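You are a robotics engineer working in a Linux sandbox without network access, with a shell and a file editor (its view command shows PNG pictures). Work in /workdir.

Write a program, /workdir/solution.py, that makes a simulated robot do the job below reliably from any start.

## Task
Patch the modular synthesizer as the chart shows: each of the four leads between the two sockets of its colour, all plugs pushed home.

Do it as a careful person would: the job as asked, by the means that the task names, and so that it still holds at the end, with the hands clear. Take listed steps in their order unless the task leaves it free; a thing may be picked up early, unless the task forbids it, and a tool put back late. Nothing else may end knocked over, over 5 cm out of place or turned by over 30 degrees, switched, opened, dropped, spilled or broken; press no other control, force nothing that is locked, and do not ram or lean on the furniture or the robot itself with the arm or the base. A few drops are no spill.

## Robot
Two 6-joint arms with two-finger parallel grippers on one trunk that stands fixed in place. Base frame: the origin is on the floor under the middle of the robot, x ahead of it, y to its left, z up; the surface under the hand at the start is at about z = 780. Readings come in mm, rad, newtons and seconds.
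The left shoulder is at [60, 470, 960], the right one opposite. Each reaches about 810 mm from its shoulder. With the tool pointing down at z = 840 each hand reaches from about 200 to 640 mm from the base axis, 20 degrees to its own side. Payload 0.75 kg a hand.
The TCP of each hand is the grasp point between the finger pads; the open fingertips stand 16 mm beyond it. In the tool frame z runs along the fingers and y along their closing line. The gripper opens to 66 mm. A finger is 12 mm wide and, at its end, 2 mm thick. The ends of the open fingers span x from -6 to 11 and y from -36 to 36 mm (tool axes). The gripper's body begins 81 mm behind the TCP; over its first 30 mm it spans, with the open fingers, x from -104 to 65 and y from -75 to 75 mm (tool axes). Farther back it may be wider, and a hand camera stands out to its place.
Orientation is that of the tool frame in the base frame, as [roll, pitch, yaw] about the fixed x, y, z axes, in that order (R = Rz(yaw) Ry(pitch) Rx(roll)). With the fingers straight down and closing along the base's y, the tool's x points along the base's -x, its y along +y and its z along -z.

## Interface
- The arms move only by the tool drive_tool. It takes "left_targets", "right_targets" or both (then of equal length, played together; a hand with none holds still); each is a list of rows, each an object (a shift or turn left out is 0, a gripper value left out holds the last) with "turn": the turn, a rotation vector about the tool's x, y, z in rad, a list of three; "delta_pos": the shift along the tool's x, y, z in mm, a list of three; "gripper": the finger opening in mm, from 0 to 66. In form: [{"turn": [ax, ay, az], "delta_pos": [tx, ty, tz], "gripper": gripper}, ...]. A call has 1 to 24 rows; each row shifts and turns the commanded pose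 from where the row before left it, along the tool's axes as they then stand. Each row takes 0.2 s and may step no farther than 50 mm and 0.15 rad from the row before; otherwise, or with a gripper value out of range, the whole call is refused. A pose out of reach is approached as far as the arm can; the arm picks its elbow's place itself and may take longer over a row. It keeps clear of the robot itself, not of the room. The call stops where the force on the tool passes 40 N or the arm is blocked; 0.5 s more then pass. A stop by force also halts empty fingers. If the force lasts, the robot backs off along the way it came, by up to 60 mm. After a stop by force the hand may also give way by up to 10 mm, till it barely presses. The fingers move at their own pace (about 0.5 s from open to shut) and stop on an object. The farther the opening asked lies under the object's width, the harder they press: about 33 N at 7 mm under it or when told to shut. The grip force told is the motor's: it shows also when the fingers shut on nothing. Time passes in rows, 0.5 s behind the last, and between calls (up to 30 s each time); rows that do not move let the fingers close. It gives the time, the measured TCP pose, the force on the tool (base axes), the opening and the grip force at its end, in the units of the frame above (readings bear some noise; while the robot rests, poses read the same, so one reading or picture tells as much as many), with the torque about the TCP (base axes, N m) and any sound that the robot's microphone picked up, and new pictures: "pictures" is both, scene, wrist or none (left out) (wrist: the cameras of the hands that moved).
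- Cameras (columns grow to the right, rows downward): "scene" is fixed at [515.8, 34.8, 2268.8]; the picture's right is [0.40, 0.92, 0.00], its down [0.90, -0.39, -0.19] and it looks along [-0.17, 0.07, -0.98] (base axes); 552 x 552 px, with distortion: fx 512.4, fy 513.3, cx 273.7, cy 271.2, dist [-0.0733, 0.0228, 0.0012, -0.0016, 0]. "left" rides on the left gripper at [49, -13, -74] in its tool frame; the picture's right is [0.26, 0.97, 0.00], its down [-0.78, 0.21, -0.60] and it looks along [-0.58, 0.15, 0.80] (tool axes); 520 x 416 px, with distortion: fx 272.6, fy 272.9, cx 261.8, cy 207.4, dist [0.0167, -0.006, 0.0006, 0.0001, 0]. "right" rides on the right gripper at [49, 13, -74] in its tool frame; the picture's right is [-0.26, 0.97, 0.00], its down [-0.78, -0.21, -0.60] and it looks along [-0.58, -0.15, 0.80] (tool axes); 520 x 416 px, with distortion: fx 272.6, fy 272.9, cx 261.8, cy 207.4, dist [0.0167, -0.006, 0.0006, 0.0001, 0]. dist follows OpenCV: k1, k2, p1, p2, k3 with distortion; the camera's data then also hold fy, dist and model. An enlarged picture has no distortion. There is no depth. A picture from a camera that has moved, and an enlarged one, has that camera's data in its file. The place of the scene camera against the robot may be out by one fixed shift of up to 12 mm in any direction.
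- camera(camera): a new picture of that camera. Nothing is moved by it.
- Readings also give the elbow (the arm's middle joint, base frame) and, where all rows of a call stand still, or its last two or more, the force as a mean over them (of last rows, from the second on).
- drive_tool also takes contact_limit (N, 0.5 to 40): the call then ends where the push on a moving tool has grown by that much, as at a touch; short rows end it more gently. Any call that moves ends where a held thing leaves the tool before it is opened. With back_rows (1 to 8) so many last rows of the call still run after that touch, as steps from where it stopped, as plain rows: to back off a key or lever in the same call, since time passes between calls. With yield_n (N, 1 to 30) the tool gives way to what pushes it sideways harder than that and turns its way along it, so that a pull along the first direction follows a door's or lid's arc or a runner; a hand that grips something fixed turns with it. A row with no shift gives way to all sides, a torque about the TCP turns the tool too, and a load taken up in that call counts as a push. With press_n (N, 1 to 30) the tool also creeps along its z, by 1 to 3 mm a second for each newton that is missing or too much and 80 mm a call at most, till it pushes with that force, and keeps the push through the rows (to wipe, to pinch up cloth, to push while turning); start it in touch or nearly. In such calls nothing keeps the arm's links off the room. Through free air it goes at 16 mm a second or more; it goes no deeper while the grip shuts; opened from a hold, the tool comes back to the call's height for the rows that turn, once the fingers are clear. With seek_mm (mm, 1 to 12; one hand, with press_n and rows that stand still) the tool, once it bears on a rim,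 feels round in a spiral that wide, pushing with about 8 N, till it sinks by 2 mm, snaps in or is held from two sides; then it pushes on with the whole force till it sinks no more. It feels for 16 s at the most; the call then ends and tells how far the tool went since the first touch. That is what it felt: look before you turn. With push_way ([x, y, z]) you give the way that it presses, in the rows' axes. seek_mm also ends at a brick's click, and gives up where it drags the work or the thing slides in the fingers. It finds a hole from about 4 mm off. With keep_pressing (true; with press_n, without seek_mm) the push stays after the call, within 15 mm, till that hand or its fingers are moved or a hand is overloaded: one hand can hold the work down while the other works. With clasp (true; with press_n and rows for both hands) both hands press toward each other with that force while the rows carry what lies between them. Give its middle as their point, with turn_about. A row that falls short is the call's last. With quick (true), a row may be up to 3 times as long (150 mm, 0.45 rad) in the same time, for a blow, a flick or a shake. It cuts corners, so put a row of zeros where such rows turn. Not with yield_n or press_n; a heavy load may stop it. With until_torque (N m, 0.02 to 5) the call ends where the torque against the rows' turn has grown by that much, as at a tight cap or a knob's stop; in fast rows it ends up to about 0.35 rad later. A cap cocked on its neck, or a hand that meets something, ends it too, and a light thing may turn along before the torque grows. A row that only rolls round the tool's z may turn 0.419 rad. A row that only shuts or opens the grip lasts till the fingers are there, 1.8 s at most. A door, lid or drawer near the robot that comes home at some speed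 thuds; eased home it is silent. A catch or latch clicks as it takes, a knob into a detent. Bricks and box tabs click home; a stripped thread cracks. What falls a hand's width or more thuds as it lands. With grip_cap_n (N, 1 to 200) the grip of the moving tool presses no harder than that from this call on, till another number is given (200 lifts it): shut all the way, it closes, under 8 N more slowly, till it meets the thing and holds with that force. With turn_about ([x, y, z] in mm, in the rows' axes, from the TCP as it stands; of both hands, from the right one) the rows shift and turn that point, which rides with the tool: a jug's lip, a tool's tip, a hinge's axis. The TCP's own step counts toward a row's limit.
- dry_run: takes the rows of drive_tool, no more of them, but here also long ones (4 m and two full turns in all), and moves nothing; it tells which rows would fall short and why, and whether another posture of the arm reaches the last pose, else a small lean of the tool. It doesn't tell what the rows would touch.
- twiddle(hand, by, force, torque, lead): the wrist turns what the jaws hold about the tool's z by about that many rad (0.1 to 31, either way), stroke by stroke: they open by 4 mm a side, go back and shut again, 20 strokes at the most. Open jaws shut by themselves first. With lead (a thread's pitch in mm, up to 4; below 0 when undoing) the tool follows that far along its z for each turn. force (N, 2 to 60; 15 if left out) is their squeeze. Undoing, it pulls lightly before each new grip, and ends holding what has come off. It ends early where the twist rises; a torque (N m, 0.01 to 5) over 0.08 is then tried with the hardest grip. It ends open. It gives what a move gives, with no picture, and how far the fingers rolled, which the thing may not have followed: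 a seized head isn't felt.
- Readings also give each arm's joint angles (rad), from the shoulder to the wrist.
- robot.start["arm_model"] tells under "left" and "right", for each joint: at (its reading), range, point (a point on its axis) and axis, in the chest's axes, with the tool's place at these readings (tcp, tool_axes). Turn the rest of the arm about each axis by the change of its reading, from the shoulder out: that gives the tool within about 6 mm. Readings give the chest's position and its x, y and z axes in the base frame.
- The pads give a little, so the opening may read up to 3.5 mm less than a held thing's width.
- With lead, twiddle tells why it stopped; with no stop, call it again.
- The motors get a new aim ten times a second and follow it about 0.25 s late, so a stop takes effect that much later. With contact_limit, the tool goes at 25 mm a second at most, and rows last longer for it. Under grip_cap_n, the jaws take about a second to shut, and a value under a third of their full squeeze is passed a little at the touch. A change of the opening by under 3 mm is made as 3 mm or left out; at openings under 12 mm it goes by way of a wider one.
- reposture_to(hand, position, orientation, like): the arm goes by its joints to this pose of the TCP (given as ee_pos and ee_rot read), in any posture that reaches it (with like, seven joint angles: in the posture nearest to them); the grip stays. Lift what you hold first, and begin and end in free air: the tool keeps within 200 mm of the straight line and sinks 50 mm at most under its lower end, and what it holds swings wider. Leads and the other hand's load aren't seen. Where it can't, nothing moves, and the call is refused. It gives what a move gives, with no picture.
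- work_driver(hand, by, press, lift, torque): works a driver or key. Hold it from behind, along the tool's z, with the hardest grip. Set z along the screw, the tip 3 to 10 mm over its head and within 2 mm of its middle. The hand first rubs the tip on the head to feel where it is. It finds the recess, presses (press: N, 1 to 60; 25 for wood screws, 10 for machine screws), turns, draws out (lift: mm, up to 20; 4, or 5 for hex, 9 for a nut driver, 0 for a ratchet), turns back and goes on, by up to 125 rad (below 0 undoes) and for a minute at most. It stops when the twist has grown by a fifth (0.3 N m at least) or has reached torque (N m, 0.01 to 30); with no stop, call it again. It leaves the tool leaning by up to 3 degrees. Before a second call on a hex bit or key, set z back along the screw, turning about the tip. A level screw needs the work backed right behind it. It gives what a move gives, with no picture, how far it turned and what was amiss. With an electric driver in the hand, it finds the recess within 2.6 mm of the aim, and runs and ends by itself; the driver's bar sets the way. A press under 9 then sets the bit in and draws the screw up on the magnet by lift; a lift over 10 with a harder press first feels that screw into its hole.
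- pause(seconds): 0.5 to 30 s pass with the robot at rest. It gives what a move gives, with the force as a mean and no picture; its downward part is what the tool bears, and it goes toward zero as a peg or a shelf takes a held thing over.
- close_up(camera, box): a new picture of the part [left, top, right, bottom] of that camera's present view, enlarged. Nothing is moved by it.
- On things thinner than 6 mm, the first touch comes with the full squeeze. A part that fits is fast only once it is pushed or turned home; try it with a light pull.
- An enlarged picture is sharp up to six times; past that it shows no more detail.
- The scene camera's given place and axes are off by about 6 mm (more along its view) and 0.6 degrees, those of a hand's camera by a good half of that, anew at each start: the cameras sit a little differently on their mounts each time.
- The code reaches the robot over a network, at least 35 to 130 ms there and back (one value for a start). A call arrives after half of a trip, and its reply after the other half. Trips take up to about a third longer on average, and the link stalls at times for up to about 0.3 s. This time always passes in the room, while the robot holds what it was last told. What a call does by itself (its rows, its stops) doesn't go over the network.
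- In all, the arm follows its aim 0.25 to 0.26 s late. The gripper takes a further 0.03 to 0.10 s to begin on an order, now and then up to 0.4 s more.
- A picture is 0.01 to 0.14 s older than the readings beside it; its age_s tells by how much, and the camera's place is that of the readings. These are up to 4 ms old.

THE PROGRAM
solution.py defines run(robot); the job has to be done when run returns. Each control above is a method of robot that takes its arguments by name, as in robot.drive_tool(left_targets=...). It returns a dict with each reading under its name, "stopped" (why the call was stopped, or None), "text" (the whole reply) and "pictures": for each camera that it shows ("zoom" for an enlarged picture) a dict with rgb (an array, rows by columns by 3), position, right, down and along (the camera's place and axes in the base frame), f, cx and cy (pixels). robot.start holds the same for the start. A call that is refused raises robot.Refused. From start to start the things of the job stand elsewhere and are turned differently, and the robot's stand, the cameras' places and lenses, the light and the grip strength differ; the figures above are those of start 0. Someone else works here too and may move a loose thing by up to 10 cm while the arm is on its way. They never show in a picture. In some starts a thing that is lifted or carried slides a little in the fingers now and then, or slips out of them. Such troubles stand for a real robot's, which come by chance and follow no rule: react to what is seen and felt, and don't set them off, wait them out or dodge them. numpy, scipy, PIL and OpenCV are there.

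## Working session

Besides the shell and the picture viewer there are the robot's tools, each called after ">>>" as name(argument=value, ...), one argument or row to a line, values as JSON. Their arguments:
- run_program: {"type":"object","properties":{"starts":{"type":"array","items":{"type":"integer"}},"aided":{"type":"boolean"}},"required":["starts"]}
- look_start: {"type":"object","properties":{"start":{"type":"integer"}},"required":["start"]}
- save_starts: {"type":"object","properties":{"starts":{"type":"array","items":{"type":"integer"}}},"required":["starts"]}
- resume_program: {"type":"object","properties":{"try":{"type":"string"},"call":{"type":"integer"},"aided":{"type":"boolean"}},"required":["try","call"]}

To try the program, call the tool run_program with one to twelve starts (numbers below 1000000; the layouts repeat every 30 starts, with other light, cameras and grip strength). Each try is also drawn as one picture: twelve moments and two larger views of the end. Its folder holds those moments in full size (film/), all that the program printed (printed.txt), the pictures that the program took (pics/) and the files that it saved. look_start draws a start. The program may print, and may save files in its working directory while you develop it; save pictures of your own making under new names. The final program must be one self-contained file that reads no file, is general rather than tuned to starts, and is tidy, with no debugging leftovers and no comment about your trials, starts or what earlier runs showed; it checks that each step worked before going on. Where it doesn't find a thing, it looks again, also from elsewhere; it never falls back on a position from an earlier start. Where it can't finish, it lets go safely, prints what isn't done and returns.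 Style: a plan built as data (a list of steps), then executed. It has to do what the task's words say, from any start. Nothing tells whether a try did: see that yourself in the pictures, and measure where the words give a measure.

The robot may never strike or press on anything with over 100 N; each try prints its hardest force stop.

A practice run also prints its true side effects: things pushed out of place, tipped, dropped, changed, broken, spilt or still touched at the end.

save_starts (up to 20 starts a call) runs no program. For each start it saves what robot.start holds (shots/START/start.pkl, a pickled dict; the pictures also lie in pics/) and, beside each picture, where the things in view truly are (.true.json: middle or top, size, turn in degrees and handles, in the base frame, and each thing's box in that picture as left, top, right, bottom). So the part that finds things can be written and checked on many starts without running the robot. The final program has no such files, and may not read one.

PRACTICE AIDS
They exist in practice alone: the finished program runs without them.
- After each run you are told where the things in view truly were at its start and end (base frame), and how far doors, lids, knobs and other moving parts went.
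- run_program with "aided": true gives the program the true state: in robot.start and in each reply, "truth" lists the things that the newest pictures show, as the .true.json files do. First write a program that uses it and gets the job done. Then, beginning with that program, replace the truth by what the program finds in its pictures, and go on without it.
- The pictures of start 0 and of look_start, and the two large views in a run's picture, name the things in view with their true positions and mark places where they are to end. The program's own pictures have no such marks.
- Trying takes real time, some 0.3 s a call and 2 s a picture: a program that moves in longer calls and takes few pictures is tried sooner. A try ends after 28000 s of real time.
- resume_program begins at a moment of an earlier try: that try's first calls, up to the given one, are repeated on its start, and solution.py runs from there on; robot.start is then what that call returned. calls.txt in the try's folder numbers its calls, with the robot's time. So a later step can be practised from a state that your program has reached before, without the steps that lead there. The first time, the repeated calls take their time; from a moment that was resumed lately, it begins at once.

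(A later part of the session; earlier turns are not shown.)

```bash
cd /workdir; cat > w/stats.py <<'EOF'
import json,pickle,numpy as np,cv2
crops=[]
for i in range(20):
    T={}
    for c in ('scene','left','right'):
        for t in json.load(open(f'shots/{i}/pics/000_{c}.true.json'))['things']:
            T[(t['name'],tuple(t['centre']))]=t
    s=pickle.load(open(f'shots/{i}/start.pkl','rb'))
    kn={k[0].split()[0]:np.array(t['pivot']) for k,t in T.items() if 'knob' in k[0]}
    pl=[(k[0][0],[int(v) for v in k[1]]) for k in T if 'plug' in k[0]]
    print(i,{k[:3]:v.astype(int).tolist() for k,v in kn.items()})
    if i<6: print('   ',pl)
    print('    L',s['left_ee_pos'],'R',s['right_ee_pos'],'cam',s['pictures']['scene']['position'].round(), s['pictures']['scene']['f'], s['pictures']['left']['f'], set(k[0] for k in T if 'patch' not in k[0] and 'knob' not in k[0]))
    p=s['pictures']['scene']
    # top-down rectification
    xs=np.arange(150,600,1.5);ys=np.arange(780,-480,-1.5)
    Y,X=np.meshgrid(ys,xs[::-1])
    P=np.stack([X,Y,np.full_like(X,800)],-1)-p['position']
    R=np.stack([p['right'],p['down'],p['along']])
    q=P@R.T
    uv,_=cv2.projectPoints(q.reshape(-1,1,3),np.zeros(3),np.zeros(3),np.array([[p['f'],0,p['cx']],[0,p['fy'],p['cy']],[0,0,1]]),p['dist'])
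    uv=uv.reshape(*X.shape,2).astype(np.float32)
    crops.append(cv2.remap(p['rgb'][...,::-1],uv[...,0],uv[...,1],cv2.INTER_CUBIC))
cv2.imwrite('w/m0.png',np.vstack([np.hstack(crops[k:k+2]) for k in range(0,10,2)]))
cv2.imwrite('w/m1.png',np.vstack([np.hstack(crops[k:k+2]) for k in range(10,20,2)]))
EOF
python3 w/stats.py
```

```text
0 {'out': [412, -88, 830], 'env': [409, -29, 830], 'fil': [406, 30, 830], 'wob': [400, 148, 830]}
    [('r', [289, 265, 785]), ('r', [328, 286, 785]), ('g', [386, 257, 785]), ('g', [430, 257, 785]), ('y', [251, -233, 785]), ('y', [294, -243, 785]), ('b', [393, -207, 785]), ('b', [437, -202, 785])]
    L [313.4, 165.5, 1061.0] R [334.3, -112.3, 1009.0] cam [ 516.   35. 2269.] 512.4 272.6 set()
1 {'out': [440, -41, 830], 'wob': [450, 195, 830], 'env': [443, 18, 830], 'osc': [448, 136, 830]}
    [('r', [334, 344, 785]), ('r', [376, 332, 785]), ('g', [459, 337, 785]), ('g', [499, 320, 785]), ('y', [294, -182, 785]), ('y', [337, -172, 785]), ('b', [438, -156, 785]), ('b', [480, -142, 785])]
    L [304.6, 180.8, 1080.8] R [285.0, -42.2, 1064.6] cam [ 696.  251. 1892.] 393.1 272.6 set()
2 {'out': [486, -242, 830], 'env': [480, -183, 830], 'wob': [461, -7, 830], 'fil': [473, -124, 830]}
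    [('r', [362, 93, 785]), ('r', [406, 95, 785]), ('g', [446, 102, 785]), ('g', [490, 103, 785]), ('y', [311, -393, 785]), ('y', [353, -381, 785]), ('b', [418, -390, 785]), ('b', [455, -366, 785])]
    L [290.1, 3.6, 1066.0] R [331.5, -254.3, 1051.9] cam [ 374. -126. 2309.] 573.6 272.6 set()
3 {'wob': [541, -24, 830], 'out': [521, -259, 830], 'osc': [536, -82, 830], 'env': [526, -200, 830]}
    [('r', [426, 114, 785]), ('r', [469, 123, 785]), ('g', [504, 136, 785]), ('g', [548, 134, 785]), ('y', [409, -373, 785]), ('y', [445, -398, 785]), ('b', [507, -383, 785]), ('b', [548, -367, 785])]
    L [349.8, 42.3, 1007.5] R [383.0, -291.8, 1061.6] cam [ 546. -266. 1912.] 454.3 272.6 set()
4 {'out': [395, -56, 830], 'env': [399, 3, 830], 'fil': [404, 62, 830]}
    [('r', [273, 283, 785]), ('r', [314, 299, 785]), ('g', [399, 319, 785]), ('g', [443, 317, 785]), ('y', [305, -198, 785]), ('y', [349, -197, 785]), ('b', [412, -172, 785]), ('b', [456, -175, 785])]
    L [295.2, 195.8, 1097.2] R [345.5, -63.9, 1008.0] cam [ 357.  265. 1967.] 392.4 272.6 {'modular synthesizer'}
5 {'com': [479, 951, 870]}
    [('r', [452, 168, 785]), ('r', [496, 172, 785]), ('g', [573, 150, 785]), ('g', [615, 163, 785]), ('y', [449, -333, 785]), ('y', [492, -327, 785]), ('b', [557, -291, 785]), ('b', [600, -301, 785])]
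    L [360.5, 672.7, 1038.6] R [292.9, -198.2, 1116.1] cam [ 622. -221. 1906.] 425.2 272.6 {'equaliser in switch'}
6 {'wob': [525, 46, 830], 'osc': [527, -13, 830], 'fil': [528, -72, 830]}
    L [279.6, 74.3, 1060.6] R [286.5, -208.2, 1109.6] cam [ 610.  197. 1949.] 450.1 272.6 {'modular synthesizer'}
7 {'wob': [388, -6, 830], 'osc': [392, -65, 830], 'fil': [396, -123, 830]}
    L [353.8, 10.9, 1010.2] R [358.8, -351.7, 1052.1] cam [ 618.  166. 1860.] 406.1 272.6 {'modular synthesizer'}
8 {'wob': [577, 31, 830], 'osc': [573, -28, 830], 'out': [563, -205, 830]}
    L [348.3, 55.4, 1007.3] R [361.0, -210.3, 1052.4] cam [ 449.  -47. 1973.] 387.9 272.6 {'modular synthesizer'}
9 {'wob': [371, 86, 830], 'osc': [371, 27, 830], 'fil': [372, -32, 830]}
    L [282.4, 62.6, 1068.1] R [299.9, -187.6, 1129.7] cam [ 659.   95. 2271.] 528.6 272.6 {'modular synthesizer'}
10 {'wob': [463, -10, 830], 'osc': [461, -69, 830], 'fil': [460, -128, 830]}
    L [349.5, 48.4, 1007.1] R [300.7, -290.7, 1132.5] cam [ 690. -160. 1863.] 412.9 272.6 {'modular synthesizer'}
11 {'out': [474, -148, 830], 'env': [484, -90, 830], 'wob': [512, 84, 830], 'fil': [493, -32, 830]}
    L [325.7, 136.6, 1008.7] R [370.7, -191.8, 1009.7] cam [ 555. -108. 2298.] 565.9 272.6 set()
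12 {'out': [420, -99, 830], 'env': [424, -40, 830], 'fil': [427, 19, 830]}
    L [303.8, 181.2, 1086.0] R [328.4, -129.0, 1009.4] cam [ 550.  -49. 1904.] 371.7 272.6 {'modular synthesizer'}
13 {'wob': [540, -17, 830], 'osc': [539, -76, 830], 'out': [537, -253, 830]}
    L [283.2, 59.3, 1056.5] R [306.5, -284.8, 1127.1] cam [ 573.  109. 1956.] 486.2 272.6 {'modular synthesizer'}
14 {'out': [419, -111, 830], 'env': [421, -52, 830], 'wob': [428, 125, 830], 'fil': [424, 7, 830]}
    L [304.4, 182.2, 1125.5] R [264.0, -118.4, 1093.4] cam [ 595.  154. 2268.] 523.3 272.6 set()
15 {'out': [544, -195, 830], 'env': [545, -136, 830], 'fil': [545, -77, 830]}
    L [278.4, 81.3, 1076.5] R [333.8, -252.0, 1065.3] cam [ 625. -108. 1937.] 517.4 272.6 {'modular synthesizer'}
16 {'wob': [436, -24, 830], 'osc': [427, -83, 830], 'out': [399, -257, 830], 'fil': [417, -141, 830]}
    L [288.7, 2.2, 1056.1] R [319.8, -332.2, 1109.7] cam [ 357.  161. 1966.] 370.9 272.6 set()
17 {'wob': [550, 97, 830], 'out': [561, -139, 830], 'osc': [553, 38, 830], 'env': [558, -80, 830]}
    L [333.3, 118.3, 1009.2] R [360.1, -212.1, 1035.6] cam [ 610.  250. 1950.] 424.7 272.6 set()
18 {'out': [446, -147, 830], 'wob': [473, 88, 830], 'env': [452, -88, 830], 'osc': [466, 29, 830]}
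    L [337.1, 106.3, 1008.9] R [327.6, -131.2, 1009.2] cam [ 788.   72. 2238.] 539.3 272.6 set()
19 {'wob': [542, 77, 830], 'osc': [538, 18, 830], 'fil': [534, -41, 830]}
    L [335.7, 109.5, 1008.9] R [302.0, -184.6, 1073.6] cam [ 515.  220. 1978.] 427.1 272.6 {'modular synthesizer'}
```

View /workdir/w/m1.png

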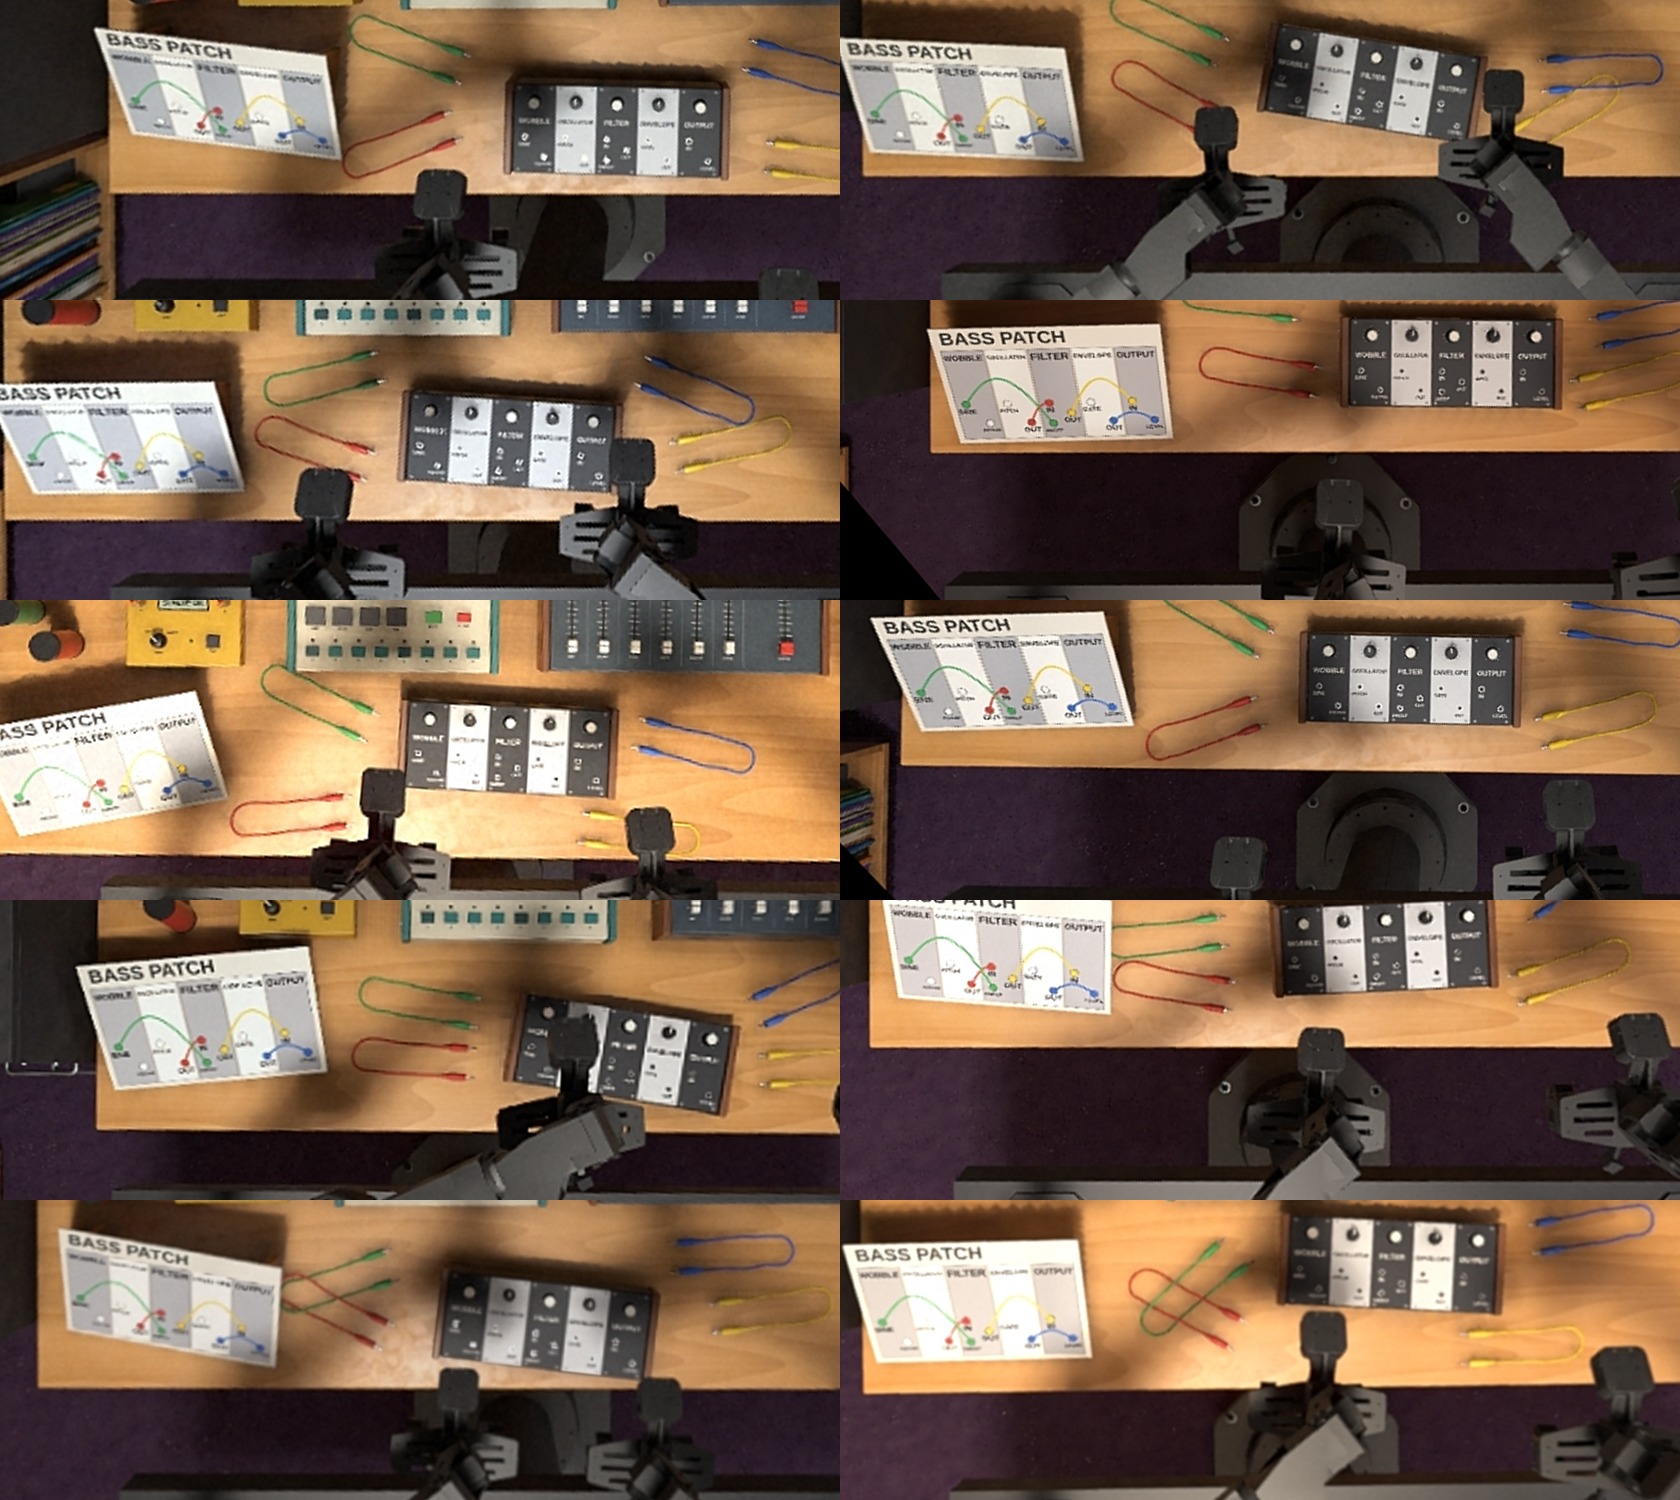

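```bash
cd /workdir; python3 - <<'EOF'
import json
for i in (4,6,7,9):
    for c in ('scene','left','right'):
        for t in json.load(open(f'shots/{i}/pics/000_{c}.true.json'))['things']:
            if 'modular' in t['name'] and c=='scene': print(i,t)
EOF
cat > solution.py <<'EOF'
import numpy as np, cv2, pickle, time
from scipy.spatial.transform import Rotation as Rot
def pose(r,h):
    return np.array(r[h+'_ee_pos'],float), Rot.from_euler('xyz',r[h+'_ee_rot']).as_matrix()
def rows_to(p0,R0,p1,R1,step=40,ang=0.13,grip=None):
    rv=Rot.from_matrix(R0.T@R1).as_rotvec()
    n=int(max(1,np.ceil(np.linalg.norm(p1-p0)/step),np.ceil(np.linalg.norm(rv)/ang)))
    rows=[];R=R0
    for i in range(n):
        row={'delta_pos':(R.T@(p1-p0)/n).tolist(),'turn':(rv/n).tolist()}
        if grip is not None: row['gripper']=grip
        rows.append(row)
        R=R@Rot.from_rotvec(rv/n).as_matrix()
    return rows
def frame(z,x):
    z=np.array(z,float);z/=np.linalg.norm(z);x=np.array(x,float);x-=z*(x@z);x/=np.linalg.norm(x)
    return np.stack([x,np.cross(z,x),z],1)
def run(robot):
    r=robot.start
    cmd={h:pose(r,h) for h in ('left','right')}
    def go(h,p,R,grip=None,**k):
        p=np.array(p,float)
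        r=robot.drive_tool(**{h+'_targets':rows_to(*cmd[h],p,R,grip=grip)},**k)
        cmd[h]=(p,R)
        q,Q=pose(r,h)
        print(h,r['clock'],'err',(q-p).round(1),np.degrees(Rot.from_matrix(Q@R.T).as_rotvec()).round(2),'F',r[h+'_force'],r[h+'_opening'],r['stopped'])
        return r
    D=frame([0,0,-1],[-1,0,0])
    go('right',[330,-250,1000],D)
    r=go('left',[340,60,960],D,pictures='wrist')
    print(r['text'])
    # small steps
    for d in ([2,0,0],[2,0,0],[2,0,0],[-2,0,0],[-2,0,0],[-2,0,0],[-2,0,0],[0,2,0],[0,2,0],[0,2,0],[0,-2,0],[0,-2,0],[0,-2,0],[0,0,2],[0,0,2],[0,0,2],[0,0,2],[0,0,-2],[0,0,-2],[0,0,-2],[0,0,-2],[0,0,0]):
        print(d,end=' ')
        go('left',cmd['left'][0]+d,D)
    # right looks at the left hand's side
    go('left',[340,60,980],D,grip=20)
    Rr=frame([0,1,-0.6],[0,0,-1]); 
    r=go('right',[340,-90,960],frame([0,1,-0.7],[0,-1,0]),pictures='both')
    r=go('left',[340,60,980],frame([0,0,-1],[0,1,0]),grip=20,pictures='both')
    robot.camera(camera='right')
    r=go('left',[340,60,980],frame([0,0,-1],[0,1,0]),grip=0,pictures='both')
    robot.camera(camera='right')
    print(r['text'])
    print(robot.dry_run(left_targets=[{'delta_pos':[0,900,0]}])['text'])
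EOF
```

```text
4 {'name': 'modular synthesizer', 'centre': [364.0, 65.0, 806.0], 'size': [324.0, 134.0, 53.0], 'yaw': -94.0, 'tilt': 0, 'foot_top_z': [780.0, 833.0], 'box': [179, 204, 277, 321]}
6 {'name': 'modular synthesizer', 'centre': [488.0, -73.0, 806.0], 'size': [324.0, 134.0, 53.0], 'yaw': -89.0, 'tilt': 0, 'foot_top_z': [780.0, 833.0], 'box': [149, 212, 283, 323]}
7 {'name': 'modular synthesizer', 'centre': [356.0, -126.0, 806.0], 'size': [324.0, 134.0, 53.0], 'yaw': -86.0, 'tilt': 0, 'foot_top_z': [780.0, 833.0], 'box': [155, 248, 283, 337]}
9 {'name': 'modular synthesizer', 'centre': [332.0, -32.0, 806.0], 'size': [324.0, 134.0, 53.0], 'yaw': -90.0, 'tilt': 0, 'foot_top_z': [780.0, 833.0], 'box': [153, 284, 274, 346]}
```

>>> run_program(
  starts=[0],
)

```text
start 0: the program ran to its end; ended at 29 s after 31 calls; force stops 0; side effects: none; picture: runs/004_start0/film.png
truly, at the start (base frame, mm): red patch lead middle [263.0, 360.0, 783.0]; red patch plug middle [289.0, 265.0, 785.0], turned -131.0 degrees; red patch plug middle [328.0, 286.0, 785.0], turned -134.0 degrees; green patch lead middle [407.0, 354.0, 783.0]; green patch plug middle [386.0, 257.0, 785.0], turned -163.0 degrees; green patch plug middle [430.0, 257.0, 785.0], turned -168.0 degrees; yellow patch lead middle [250.0, -332.0, 783.0]; yellow patch plug middle [251.0, -233.0, 785.0], turned 175.0 degrees; yellow patch plug middle [294.0, -243.0, 785.0], turned -147.0 degrees; blue patch lead middle [426.0, -301.0, 783.0]; blue patch plug middle [393.0, -207.0, 785.0], turned -163.0 degrees; blue patch plug middle [437.0, -202.0, 785.0], turned -154.0 degrees; output knob middle [412.0, -88.0, 838.0], turned to -0.0 degrees (shut -135.0, open 135.0);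 envelope knob middle [409.0, -29.0, 838.0], turned to -0.0 degrees (shut -135.0, open 135.0); filter knob middle [406.0, 30.0, 838.0], turned to -0.0 degrees (shut -135.0, open 135.0); wobble knob middle [400.0, 148.0, 838.0], turned to -0.0 degrees (shut -135.0, open 135.0)
truly, at the end (base frame, mm): red patch lead middle [263.0, 360.0, 783.0]; red patch plug middle [289.0, 265.0, 785.0], turned -131.0 degrees; red patch plug middle [328.0, 286.0, 785.0], turned -134.0 degrees; green patch lead middle [407.0, 354.0, 783.0]; green patch plug middle [386.0, 257.0, 785.0], turned -163.0 degrees; green patch plug middle [430.0, 257.0, 785.0], turned -168.0 degrees; yellow patch lead middle [250.0, -332.0, 783.0]; yellow patch plug middle [251.0, -233.0, 785.0], turned 175.0 degrees; blue patch lead middle [426.0, -301.0, 783.0]; blue patch plug middle [437.0, -202.0, 785.0], turned -154.0 degrees; output knob middle [412.0, -88.0, 838.0], turned to -0.0 degrees (shut -135.0, open 135.0); oscillator knob middle [403.0, 89.0, 838.0], turned to -0.0 degrees (shut -135.0, open 135.0); envelope knob middle [409.0, -29.0, 838.0], turned to -0.0 degrees (shut -135.0, open 135.0); filter knob middle [406.0, 30.0, 838.0], turned to -0.0 degrees (shut -135.0, open 135.0); wobble knob middle [400.0, 148.0, 838.0], turned to -0.0 degrees (shut -135.0, open 135.0); modular synthesizer middle [366.0, 28.0, 806.0], turned -87.0 degrees
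truly, parts that move: output knob turns from -135 (shut) to 135 (open) degrees: -0 at the start, -0 to -0 on the way, -0 at the end; envelope knob turns from -135 (shut) to 135 (open) degrees: -0 at the start, -0 to -0 on the way, -0 at the end; filter knob turns from -135 (shut) to 135 (open) degrees: -0 at the start, -0 to -0 on the way, -0 at the end; wobble knob turns from -135 (shut) to 135 (open) degrees: -0 at the start, -0 to -0 on the way, -0 at the end; oscillator knob turns from -135 (shut) to 135 (open) degrees: -0 at the start, -0 to -0 on the way, -0 at the end; guitar channel fader slides from 0 (shut) to 72 (open) mm: 0 at the start, 0 to 0 on the way, 0 at the end
.6 err [ 2.7 -0.7 -7.5] [0.78 0.29 0.09] F [4.0, -5.8, -0.8] 66.0 None
[0, 2, 0] left 10.3 err [ 1.9 -1.7 -6.9] [0.78 0.29 0.09] F [2.9, -5.0, -0.2] 66.0 None
[0, -2, 0] left 11.1 err [ 1.9  0.3 -6.8] [0.78 0.29 0.09] F [1.9, -1.9, 0.1] 66.0 None
[0, -2, 0] left 11.8 err [ 1.7  2.7 -6.2] [1.01 0.4  0.09] F [-0.9, 2.0, -2.4] 66.0 None
[0, -2, 0] left 12.6 err [ 2.5  3.3 -2.3] [0.72 0.23 0.09] F [-1.6, 2.7, -1.1] 66.0 None
[0, 0, 2] left 13.4 err [ 2.2  3.4 -3.5] [0.72 0.29 0.09] F [-2.4, 2.6, -1.6] 66.0 None
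[0, 0, 2] left 14.2 err [ 2.3  3.4 -4.2] [0.78 0.29 0.09] F [-1.2, 2.3, -2.5] 66.0 None
[0, 0, 2] left 14.9 err [ 2.2  3.2 -4.5] [0.78 0.29 0.09] F [-2.1, 2.8, -1.6] 66.0 None
[0, 0, 2] left 15.7 err [ 2.3  2.5 -3.8] [0.72 0.23 0.09] F [-1.8, 3.6, -1.8] 66.0 None
[0, 0, -2] left 16.5 err [ 2.5  1.8 -1.6] [0.49 0.11 0.09] F [-1.5, 2.0, -0.4] 66.0 None
[0, 0, -2] left 17.2 err [3.1 0.4 0.3] [ 0.15 -0.11  0.09] F [1.3, -0.5, 0.1] 66.0 None
[0, 0, -2] left 18.0 err [3.7 0.2 1.6] [ 0.02 -0.17  0.09] F [1.1, -0.8, 1.0] 66.0 None
[0, 0, -2] left 18.7 err [ 3.9 -0.6  3.2] [-0.21 -0.29  0.09] F [0.6, -0.9, 1.2] 66.0 None
[0, 0, 0] left 19.5 err [ 3.8 -0.6  3. ] [-0.09 -0.29  0.09] F [0.9, -1.1, 1.9] 66.0 None
left 20.7 err [ 0.5  1.1 -4.9] [0.61 0.17 0.09] F [-1.2, 2.1, -1.9] 20.2 None
right 24.1 err [-3.6 -0.4  0.5] [-0.    0.01  0.01] F [-2.7, -1.2, 0.6] 66.0 None
left 27.3 err [ 1.6 -0.6 -1.6] [ 0.23 -0.09  0.47] F [1.2, -1.8, 0.1] 20.2 None
left 28.3 err [ 0.7 -0.5 -1.8] [0.23 0.21 0.18] F [-0.7, 0.1, 0.1] 0.0 None
clock: 28.3
left_ee_pos: [340.7, 59.5, 978.2]
left_ee_rot: [-3.138, -0.004, 1.574]
left_force: [-0.7, 0.1, 0.1]
left_mean force: [-0.11, -0.02, -0.02]
left_torque: [0.0, -0.03, 0.07]
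left_opening: 0.0
left_gripper_force: 23.8
left_joint angles: [0.97, 0.51, 0.0, 1.11, 0.0, 1.525, -0.597]
left_elbow: [172.1, 305.9, 1193.1]
right_ee_pos: [337.1, -89.7, 961.1]
right_ee_rot: [3.142, 0.963, -1.571]
right_force: [-2.7, -0.3, 0.5]
right_mean force: [-2.09, -1.29, 0.55]
right_torque: [-0.05, -0.01, -0.06]
right_opening: 66.0
right_gripper_force: 0.0
right_joint angles: [0.663, 0.155, 0.0, 2.025, 1.302, 0.737, -1.847]
right_elbow: [142.9, -405.0, 1247.0]
left joints allow a turn about the tool's z of: [2.443, -3.665]
chest position: [0.0, 0.0, 960.2]
chest axes: [[1.0, 0.0, 0.0], [0.0, 1.0, 0.0], [0.0, 0.0, 1.0]]
left hand would fall short: row 1 (row 1: the arm is stretched; short by 795.0 mm and 0.0 rad; no clear posture reaches the last pose from here)
```

```bash
cd /workdir; head -42 runs/004_start0/printed.txt; ls runs/004_start0/pics/*.png; cat > w/mont.py <<'EOF'
import cv2,numpy as np,sys
# usage: mont.py out cols scale files...
out,cols,sc=sys.argv[1],int(sys.argv[2]),float(sys.argv[3])
fs=sys.argv[4:]
ims=[]
for f in fs:
    i=cv2.imread(f)
    i=cv2.resize(i,None,fx=sc,fy=sc,interpolation=cv2.INTER_AREA if sc<1 else cv2.INTER_CUBIC)
    cv2.putText(i,f.split('/')[-1][:-4],(3,14),0,0.45,(0,255,255),1)
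    ims.append(i)
H=max(i.shape[0] for i in ims);W=max(i.shape[1] for i in ims)
ims=[cv2.copyMakeBorder(i,0,H-i.shape[0],0,W-i.shape[1],0) for i in ims]
while len(ims)%cols: ims.append(ims[0]*0)
cv2.imwrite(out,np.vstack([np.hstack(ims[k:k+cols]) for k in range(0,len(ims),cols)]))
EOF
python3 w/mont.py w/a.png 3 1 $(ls runs/004_start0/pics/*.png | grep -v 000_ | grep -v scene)
```

```text
right 1.4 err [ 2.5  2.1 -3. ] [ 0.09  0.52 -0.09] F [2.7, 2.5, 0.2] 66.0 None
left 2.7 err [1.1 2.4 0.5] [ 0.38 -0.   -0.03] F [-3.3, 4.6, -1.2] 66.0 None
clock: 2.7
left_ee_pos: [341.1, 62.4, 960.5]
left_ee_rot: [3.135, 0.0, 3.141]
left_force: [-3.3, 4.6, -1.2]
left_torque: [0.02, 0.03, -0.04]
left_opening: 66.0
left_gripper_force: 0.0
left_joint angles: [0.969, 0.508, 0.0, 1.173, -0.003, 1.468, 0.969]
left_elbow: [172.1, 307.1, 1192.9]
right_ee_pos: [331.5, -249.2, 996.7]
right_ee_rot: [3.138, -0.003, -3.141]
right_force: [4.1, 1.9, 0.5]
right_torque: [0.0, 0.05, -0.02]
right_opening: 66.0
right_gripper_force: 0.1
right_joint angles: [0.679, -0.009, 0.0, 1.794, 0.005, 1.356, 0.677]
right_elbow: [104.0, -433.9, 1259.8]
left joints allow a turn about the tool's z of: [4.014, -2.094]
chest position: [0.0, 0.0, 960.2]
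chest axes: [[1.0, 0.0, 0.0], [0.0, 1.0, 0.0], [0.0, 0.0, 1.0]]
[2, 0, 0] left 3.5 err [ 0.1  0.8 -0.2] [0.32 0.   0.03] F [-3.1, 4.4, -0.8] 66.0 None
[2, 0, 0] left 4.2 err [-1.2 -0.1  0.1] [ 0.21 -0.11  0.03] F [-3.0, 4.6, -0.6] 66.0 None
[2, 0, 0] left 5.0 err [-2.6 -0.5  1.2] [ 0.21 -0.11  0.03] F [-2.6, 4.3, -1.3] 66.0 None
[-2, 0, 0] left 5.8 err [-0.5 -0.6  1.2] [ 0.21 -0.11  0.03] F [-1.7, 2.8, 0.0] 66.0 None
[-2, 0, 0] left 6.6 err [ 1.8 -0.9  0.7] [ 0.09 -0.23 -0.03] F [1.6, -1.9, 1.7] 66.0 None
[-2, 0, 0] left 7.3 err [ 3.1 -0.3 -1.6] [ 0.26 -0.   -0.02] F [2.7, -3.0, 0.5] 66.0 None
[-2, 0, 0] left 8.1 err [ 4.6  0.8 -3.8] [0.49 0.11 0.09] F [2.9, -4.2, -0.1] 66.0 None
[0, 2, 0] left 8.8 err [ 3.8 -0.2 -5.7] [0.72 0.29 0.09] F [3.9, -5.1, 0.8] 66.0 None
[0, 2, 0] left 9.6 err [ 2.7 -0.7 -7.5] [0.78 0.29 0.09] F [4.0, -5.8, -0.8] 66.0 None
[0, 2, 0] left 10.3 err [ 1.9 -1.7 -6.9] [0.78 0.29 0.09] F [2.9, -5.0, -0.2] 66.0 None
[0, -2, 0] left 11.1 err [ 1.9  0.3 -6.8] [0.78 0.29 0.09] F [1.9, -1.9, 0.1] 66.0 None
[0, -2, 0] left 11.8 err [ 1.7  2.7 -6.2] [1.01 0.4  0.09] F [-0.9, 2.0, -2.4] 66.0 None
[0, -2, 0] left 12.6 err [ 2.5  3.3 -2.3] [0.72 0.23 0.09] F [-1.6, 2.7, -1.1] 66.0 None
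[0, 0, 2] left 13.4 err [ 2.2  3.4 -3.5] [0.72 0.29 0.09] F [-2.4, 2.6, -1.6] 66.0 None
[0, 0, 2] left 14.2 err [ 2.3  3.4 -4.2] [0.78 0.29 0.09] F [-1.2, 2.3, -2.5] 66.0 None
[0, 0, 2] left 14.9 err [ 2.2  3.2 -4.5] [0.78 0.29 0.09] F [-2.1, 2.8, -1.6] 66.0 None
[0, 0, 2] left 15.7 err [ 2.3  2.5 -3.8] [0.72 0.23 0.09] F [-1.8, 3.6, -1.8] 66.0 None
[0, 0, -2] left 16.5 err [ 2.5  1.8 -1.6] [0.49 0.11 0.09] F [-1.5, 2.0, -0.4] 66.0 None
[0, 0, -2] left 17.2 err [3.1 0.4 0.3] [ 0.15 -0.11  0.09] F [1.3, -0.5, 0.1] 66.0 None
[0, 0, -2] left 18.0 err [3.7 0.2 1.6] [ 0.02 -0.17  0.09] F [1.1, -0.8, 1.0] 66.0 None
runs/004_start0/pics/000_left.png
runs/004_start0/pics/000_right.png
runs/004_start0/pics/000_scene.png
runs/004_start0/pics/002_left.png
runs/004_start0/pics/030_right.png
runs/004_start0/pics/030_scene.png
runs/004_start0/pics/031_left.png
runs/004_start0/pics/031_scene.png
runs/004_start0/pics/032_right.png
runs/004_start0/pics/033_left.png
runs/004_start0/pics/033_scene.png
runs/004_start0/pics/034_right.png
```

View /workdir/w/a.png

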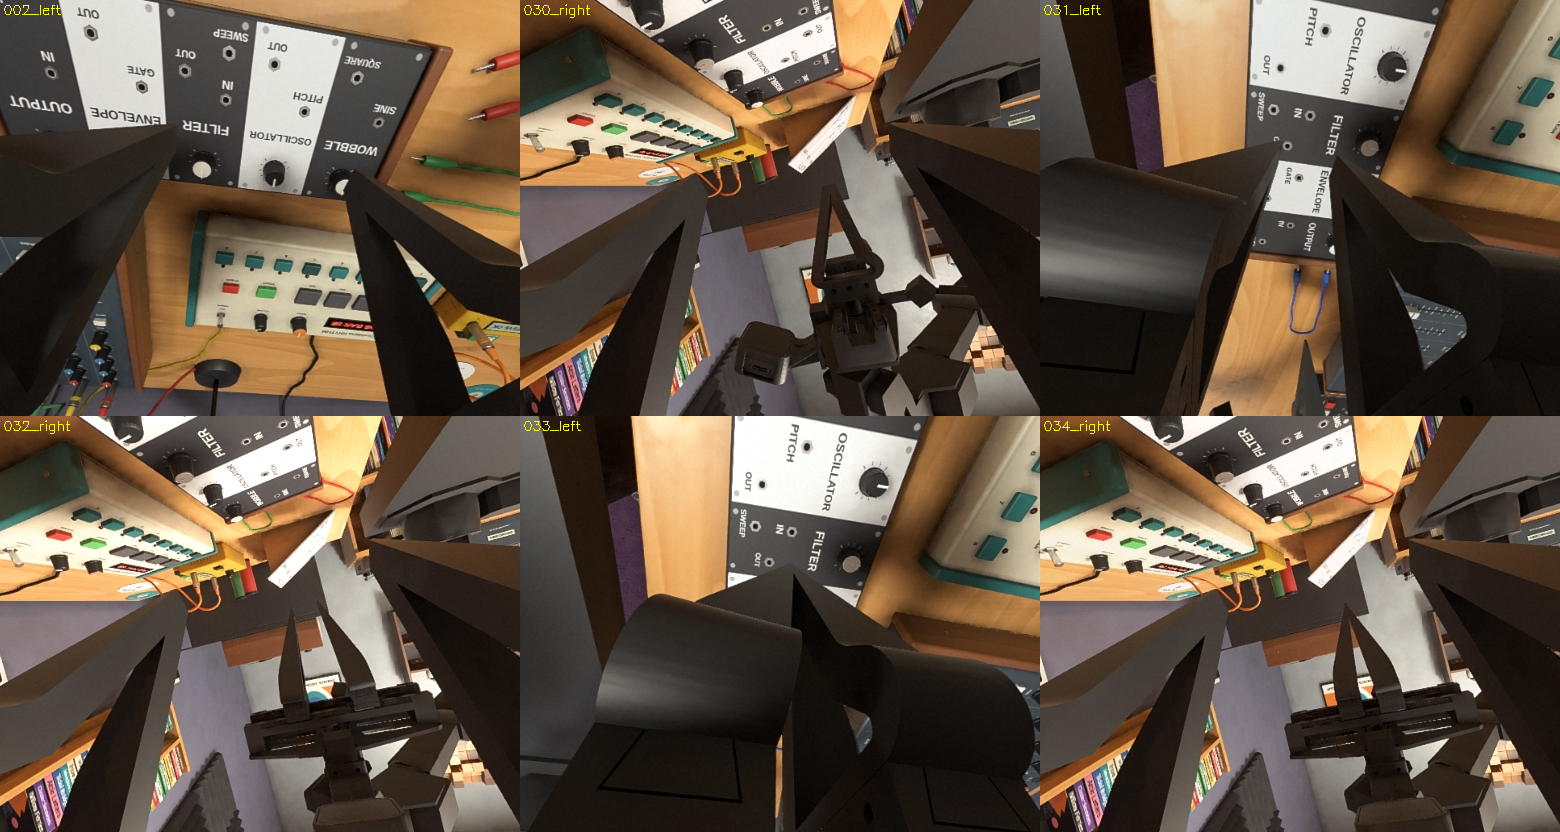

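```bash
cd /workdir; cat > w/lib0.py <<'EOF'
import numpy as np, cv2, pickle, time
from scipy.spatial.transform import Rotation as Rot
def pose(r,h):
    return np.array(r[h+'_ee_pos'],float), Rot.from_euler('xyz',r[h+'_ee_rot']).as_matrix()
def rows_to(p0,R0,p1,R1,step=40,ang=0.13,grip=None):
    rv=Rot.from_matrix(R0.T@R1).as_rotvec()
    n=int(max(1,np.ceil(np.linalg.norm(p1-p0)/step),np.ceil(np.linalg.norm(rv)/ang)))
    rows=[];R=R0
    for i in range(n):
        row={'delta_pos':(R.T@(p1-p0)/n).tolist(),'turn':(rv/n).tolist()}
        if grip is not None: row['gripper']=grip
        rows.append(row)
        R=R@Rot.from_rotvec(rv/n).as_matrix()
    return rows
def frame(z,x):
    z=np.array(z,float);z/=np.linalg.norm(z);x=np.array(x,float);x-=z*(x@z);x/=np.linalg.norm(x)
    return np.stack([x,np.cross(z,x),z],1)
def proj(p, P):
    d=np.asarray(P,float)-p['position']
    z=d@p['along']
    return np.array([p['cx']+p['f']*(d@p['right'])/z, p['cy']+p['f']*(d@p['down'])/z]).T
class Dev:
    def __init__(s,robot):
        s.robot=robot;s.r=robot.start;s.cmd={h:pose(s.r,h) for h in ('left','right')};s.log=[];s.pics=dict(robot.start['pictures'])
    def go(s,h,p,R,grip=None,step=40,**k):
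        p=np.array(p,float)
        rows=rows_to(*s.cmd[h],p,R,grip=grip,step=step)
        while len(rows)>24:
            s.robot.drive_tool(**{h+'_targets':rows[:24]});rows=rows[24:]
        r=s.robot.drive_tool(**{h+'_targets':rows},**k)
        s.cmd[h]=(p,R);s.r=r;s.pics.update(r.get('pictures',{}))
        q,Q=pose(r,h)
        print(h,r['clock'],'err',(q-p).round(1),np.degrees(Rot.from_matrix(Q@R.T).as_rotvec()).round(2),'F',r[h+'_force'],r[h+'_opening'],r['stopped'],r[h+'_joint angles'])
        s.log.append(('go',h,p,R,r))
        return r
    def zoom(s,cam,P,half):
        p=s.pics[cam];c=proj(p,P);H,W=p['rgb'].shape[:2]
        hy=half*H/W
        cx=np.clip(c[0],half,W-half);cy=np.clip(c[1],hy,H-hy)
        r=s.robot.close_up(camera=cam,box=[int(cx-half),int(cy-hy),int(cx+half),int(cy+hy)])
        s.log.append(('zoom',cam,r,s.r))
        return r['pictures']['zoom']
    def save(s): pickle.dump(s.log,open('log.pkl','wb'))
EOF
cat w/lib0.py > solution.py; cat >> solution.py <<'EOF'
def run(robot):
    import os
    print(os.getcwd(), os.path.exists('/workdir/w/lib0.py'))
    d=Dev(robot)
    D=frame([0,0,-1],[-1,0,0])
    d.go('right',[330,-380,1050],D)
    d.go('left',[330,380,1050],D)
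    d.zoom('scene',[366,28,830],62)
    for y in (110,28,-54): d.zoom('scene',[366,y,830],46)
    d.zoom('scene',[180,0,830],120)
    # panel from above with left camera
    for y in (150,90,30,-30,-90):
        d.go('left',[350,y,930],frame([-0.25,0,-1],[-1,0,0]),pictures='wrist')
        r=robot.close_up(camera='left',box=[130,0,390,208]); d.log.append(('zoom','left',r,d.r))
    d.go('left',[370,330,900],frame([0,0,-1],[-1,0,0]),pictures='wrist')
    d.zoom('left',[386,257,785],45)
    d.zoom('left',[328,286,785],45)
    d.go('left',[400,300,1050],D)
    # side silhouette
    d.go('left',[420,200,1050],frame([0,-1,0],[-1,0,0]),grip=10)
    d.zoom('scene',[420,280,1050],60)
    d.zoom('scene',[420,220,1050],46)
    d.go('left',[420,200,1050],frame([0,-1,0],[0,0,-1]),grip=10)
    d.zoom('scene',[420,280,1050],60)
    d.go('left',[420,200,1050],frame([0,-1,0],[0,0,-1]),grip=30)
    d.zoom('scene',[420,220,1050],46)
    d.save()
EOF
```

```text
(no output)
```

>>> run_program(
  starts=[0],
)

```text
start 0: the program ran to its end; ended at 22 s after 28 calls; force stops 0; side effects: none; picture: runs/005_start0/film.png
truly, at the start (base frame, mm): red patch lead middle [263.0, 360.0, 783.0]; red patch plug middle [289.0, 265.0, 785.0], turned -131.0 degrees; red patch plug middle [328.0, 286.0, 785.0], turned -134.0 degrees; green patch lead middle [407.0, 354.0, 783.0]; green patch plug middle [386.0, 257.0, 785.0], turned -163.0 degrees; green patch plug middle [430.0, 257.0, 785.0], turned -168.0 degrees; yellow patch lead middle [250.0, -332.0, 783.0]; yellow patch plug middle [251.0, -233.0, 785.0], turned 175.0 degrees; yellow patch plug middle [294.0, -243.0, 785.0], turned -147.0 degrees; blue patch lead middle [426.0, -301.0, 783.0]; blue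 patch plug middle [393.0, -207.0, 785.0], turned -163.0 degrees; blue patch plug middle [437.0, -202.0, 785.0], turned -154.0 degrees; output knob middle [412.0, -88.0, 838.0], turned to -0.0 degrees (shut -135.0, open 135.0); envelope knob middle [409.0, -29.0, 838.0], turned to -0.0 degrees (shut -135.0, open 135.0); filter knob middle [406.0, 30.0, 838.0], turned to -0.0 degrees (shut -135.0, open 135.0); wobble knob middle [400.0, 148.0, 838.0], turned to -0.0 degrees (shut -135.0, open 135.0)
truly, at the end (base frame, mm): red patch lead middle [263.0, 360.0, 783.0]; red patch plug middle [289.0, 265.0, 785.0], turned -131.0 degrees; red patch plug middle [328.0, 286.0, 785.0], turned -134.0 degrees; green patch lead middle [407.0, 354.0, 783.0]; green patch plug middle [386.0, 257.0, 785.0], turned -163.0 degrees; green patch plug middle [430.0, 257.0, 785.0], turned -168.0 degrees; yellow patch lead middle [250.0, -332.0, 783.0]; yellow patch plug middle [251.0, -233.0, 785.0], turned 175.0 degrees; yellow patch plug middle [294.0, -243.0, 785.0], turned -147.0 degrees; blue patch lead middle [426.0, -301.0, 783.0]; blue patch plug middle [393.0, -207.0, 785.0], turned -163.0 degrees; blue patch plug middle [437.0, -202.0, 785.0], turned -154.0 degrees; step one button middle [525.0, 299.0, 825.0], slid to -0.0 (shut 0.0, open 3.0); step two button middle [525.0, 265.0, 825.0], slid to -0.0 (shut 0.0, open 3.0); wobble knob middle [400.0, 148.0, 838.0], turned to -0.0 degrees (shut -135.0, open 135.0); step three button middle [525.0, 231.0, 825.0], slid to -0.0 (shut 0.0, open 3.0)
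truly, parts that move: output knob turns from -135 (shut) to 135 (open) degrees: -0 at the start, -0 to -0 on the way, -0 at the end; envelope knob turns from -135 (shut) to 135 (open) degrees: -0 at the start, -0 to -0 on the way, -0 at the end; filter knob turns from -135 (shut) to 135 (open) degrees: -0 at the start, -0 to -0 on the way, -0 at the end; wobble knob turns from -135 (shut) to 135 (open) degrees: -0 at the start, -0 to -0 on the way, -0 at the end; oscillator knob turns from -135 (shut) to 135 (open) degrees: -0 at the start, -0 to -0 on the way, -0 at the end; master fader slides from 0 (shut) to 72 (open) mm: 0 at the start, 0 to 0 on the way, 0 at the end; spare channel fader slides from 0 (shut) to 72 (open) mm: 0 at the start, 0 to 0 on the way, 0 at the end; step one button slides from 0 (shut) to 3 (open) mm: -0 at the start, -0 to -0 on the way, -0 at the end
/workdir/runs/005_start0 True
right 1.9 err [ 0.9  1.1 -1. ] [ 0.84 -0.06 -0.32] F [2.7, 1.3, 0.6] 66.0 None [0.314, -0.244, 0.0, 1.873, 0.012, 1.508, 0.319]
left 3.7 err [ 2.8 -2.7 -0.4] [-0.32  0.23 -0.03] F [2.2, -0.7, 1.2] 66.0 None [0.323, -0.232, 0.0, 1.857, 0.007, 1.518, 0.323]
left 6.0 err [0.2 0.7 0.8] [-0.02 -0.11 -0.2 ] F [-3.5, 2.7, -0.6] 66.0 None [0.757, 0.422, 0.0, 1.435, 0.166, 1.466, 0.721]
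left 7.0 err [-0.2  1.3  1.6] [ 0.09  0.06 -0.11] F [-3.2, 3.5, -0.6] 66.0 None [0.843, 0.576, 0.0, 1.176, 0.182, 1.557, 0.82]
left 8.0 err [1.4 0.5 1. ] [ 0.31 -0.06 -0.17] F [-4.0, 6.1, -0.5] 66.0 None [0.915, 0.799, 0.0, 0.778, 0.192, 1.717, 0.923]
left 9.2 err [ 2.1 28.1  1.8] [ 0.2  -0.11 -0.08] F [-2.1, 2.5, 1.2] 66.0 None [0.948, 1.065, 0.0, 0.264, 0.211, 1.953, 1.011]
left 10.0 err [ 2.3 87.6  1.5] [ 0.2  -0.11  0.04] F [-0.7, 1.3, 0.0] 66.0 None [0.948, 1.077, 0.0, 0.241, 0.211, 1.963, 1.014]
left 13.2 err [-1.6 82.7 -2.4] [-0.78  0.68  0.38] F [3.1, -1.8, -0.5] 66.0 None [0.173, 0.012, 0.0, 2.129, 0.019, 1.011, 0.169]
left 14.7 err [-4.7 89.9 -5.7] [-0.72  0.52  0.09] F [-3.5, 1.1, -1.0] 66.0 None [0.225, -0.044, 0.0, 1.676, 0.016, 1.517, 0.225]
left 17.8 err [-0.1 88.4  2.6] [-0.22 -0.4   0.49] F [0.4, 0.0, 0.1] 9.9 None [-0.051, 0.223, 0.0, 2.023, 1.546, 1.606, -0.682]
left 21.1 err [-0.7 87.9  1.9] [-0.73  0.3   0.33] F [-0.1, 0.8, 1.1] 9.9 None [-0.049, 0.227, 0.0, 2.026, 1.553, 1.611, -2.25]
left 22.1 err [-0.8 87.9  1.8] [-0.8   0.28  0.39] F [1.8, 1.2, 1.6] 29.8 None [-0.049, 0.227, 0.0, 2.026, 1.553, 1.611, -2.25]
```

```bash
cd /workdir; ls runs/005_start0 runs/005_start0/pics/*.png | tr '\n' ' '; F=($(ls runs/005_start0/pics/*zoom.png)); python3 w/mont.py w/a.png 3 1 ${F[0]} ${F[2]} ${F[4]} ${F[12]} ${F[13]} ${F[14]}; python3 w/mont.py w/b.png 3 1  ${F[5]} ${F[6]} ${F[7]} ${F[8]} ${F[10]} ${F[11]}
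```

```text
runs/005_start0/pics/000_left.png runs/005_start0/pics/000_right.png runs/005_start0/pics/000_scene.png runs/005_start0/pics/003_zoom.png runs/005_start0/pics/004_zoom.png runs/005_start0/pics/005_zoom.png runs/005_start0/pics/006_zoom.png runs/005_start0/pics/007_zoom.png runs/005_start0/pics/008_left.png runs/005_start0/pics/010_zoom.png runs/005_start0/pics/011_left.png runs/005_start0/pics/012_zoom.png runs/005_start0/pics/013_left.png runs/005_start0/pics/014_zoom.png runs/005_start0/pics/015_left.png runs/005_start0/pics/016_zoom.png runs/005_start0/pics/017_left.png runs/005_start0/pics/018_zoom.png runs/005_start0/pics/019_left.png runs/005_start0/pics/021_zoom.png runs/005_start0/pics/022_zoom.png runs/005_start0/pics/025_zoom.png runs/005_start0/pics/026_zoom.png runs/005_start0/pics/029_zoom.png runs/005_start0/pics/031_zoom.png  runs/005_start0: calls.txt film film.png log.pkl pics printed.txt solution.py 
```

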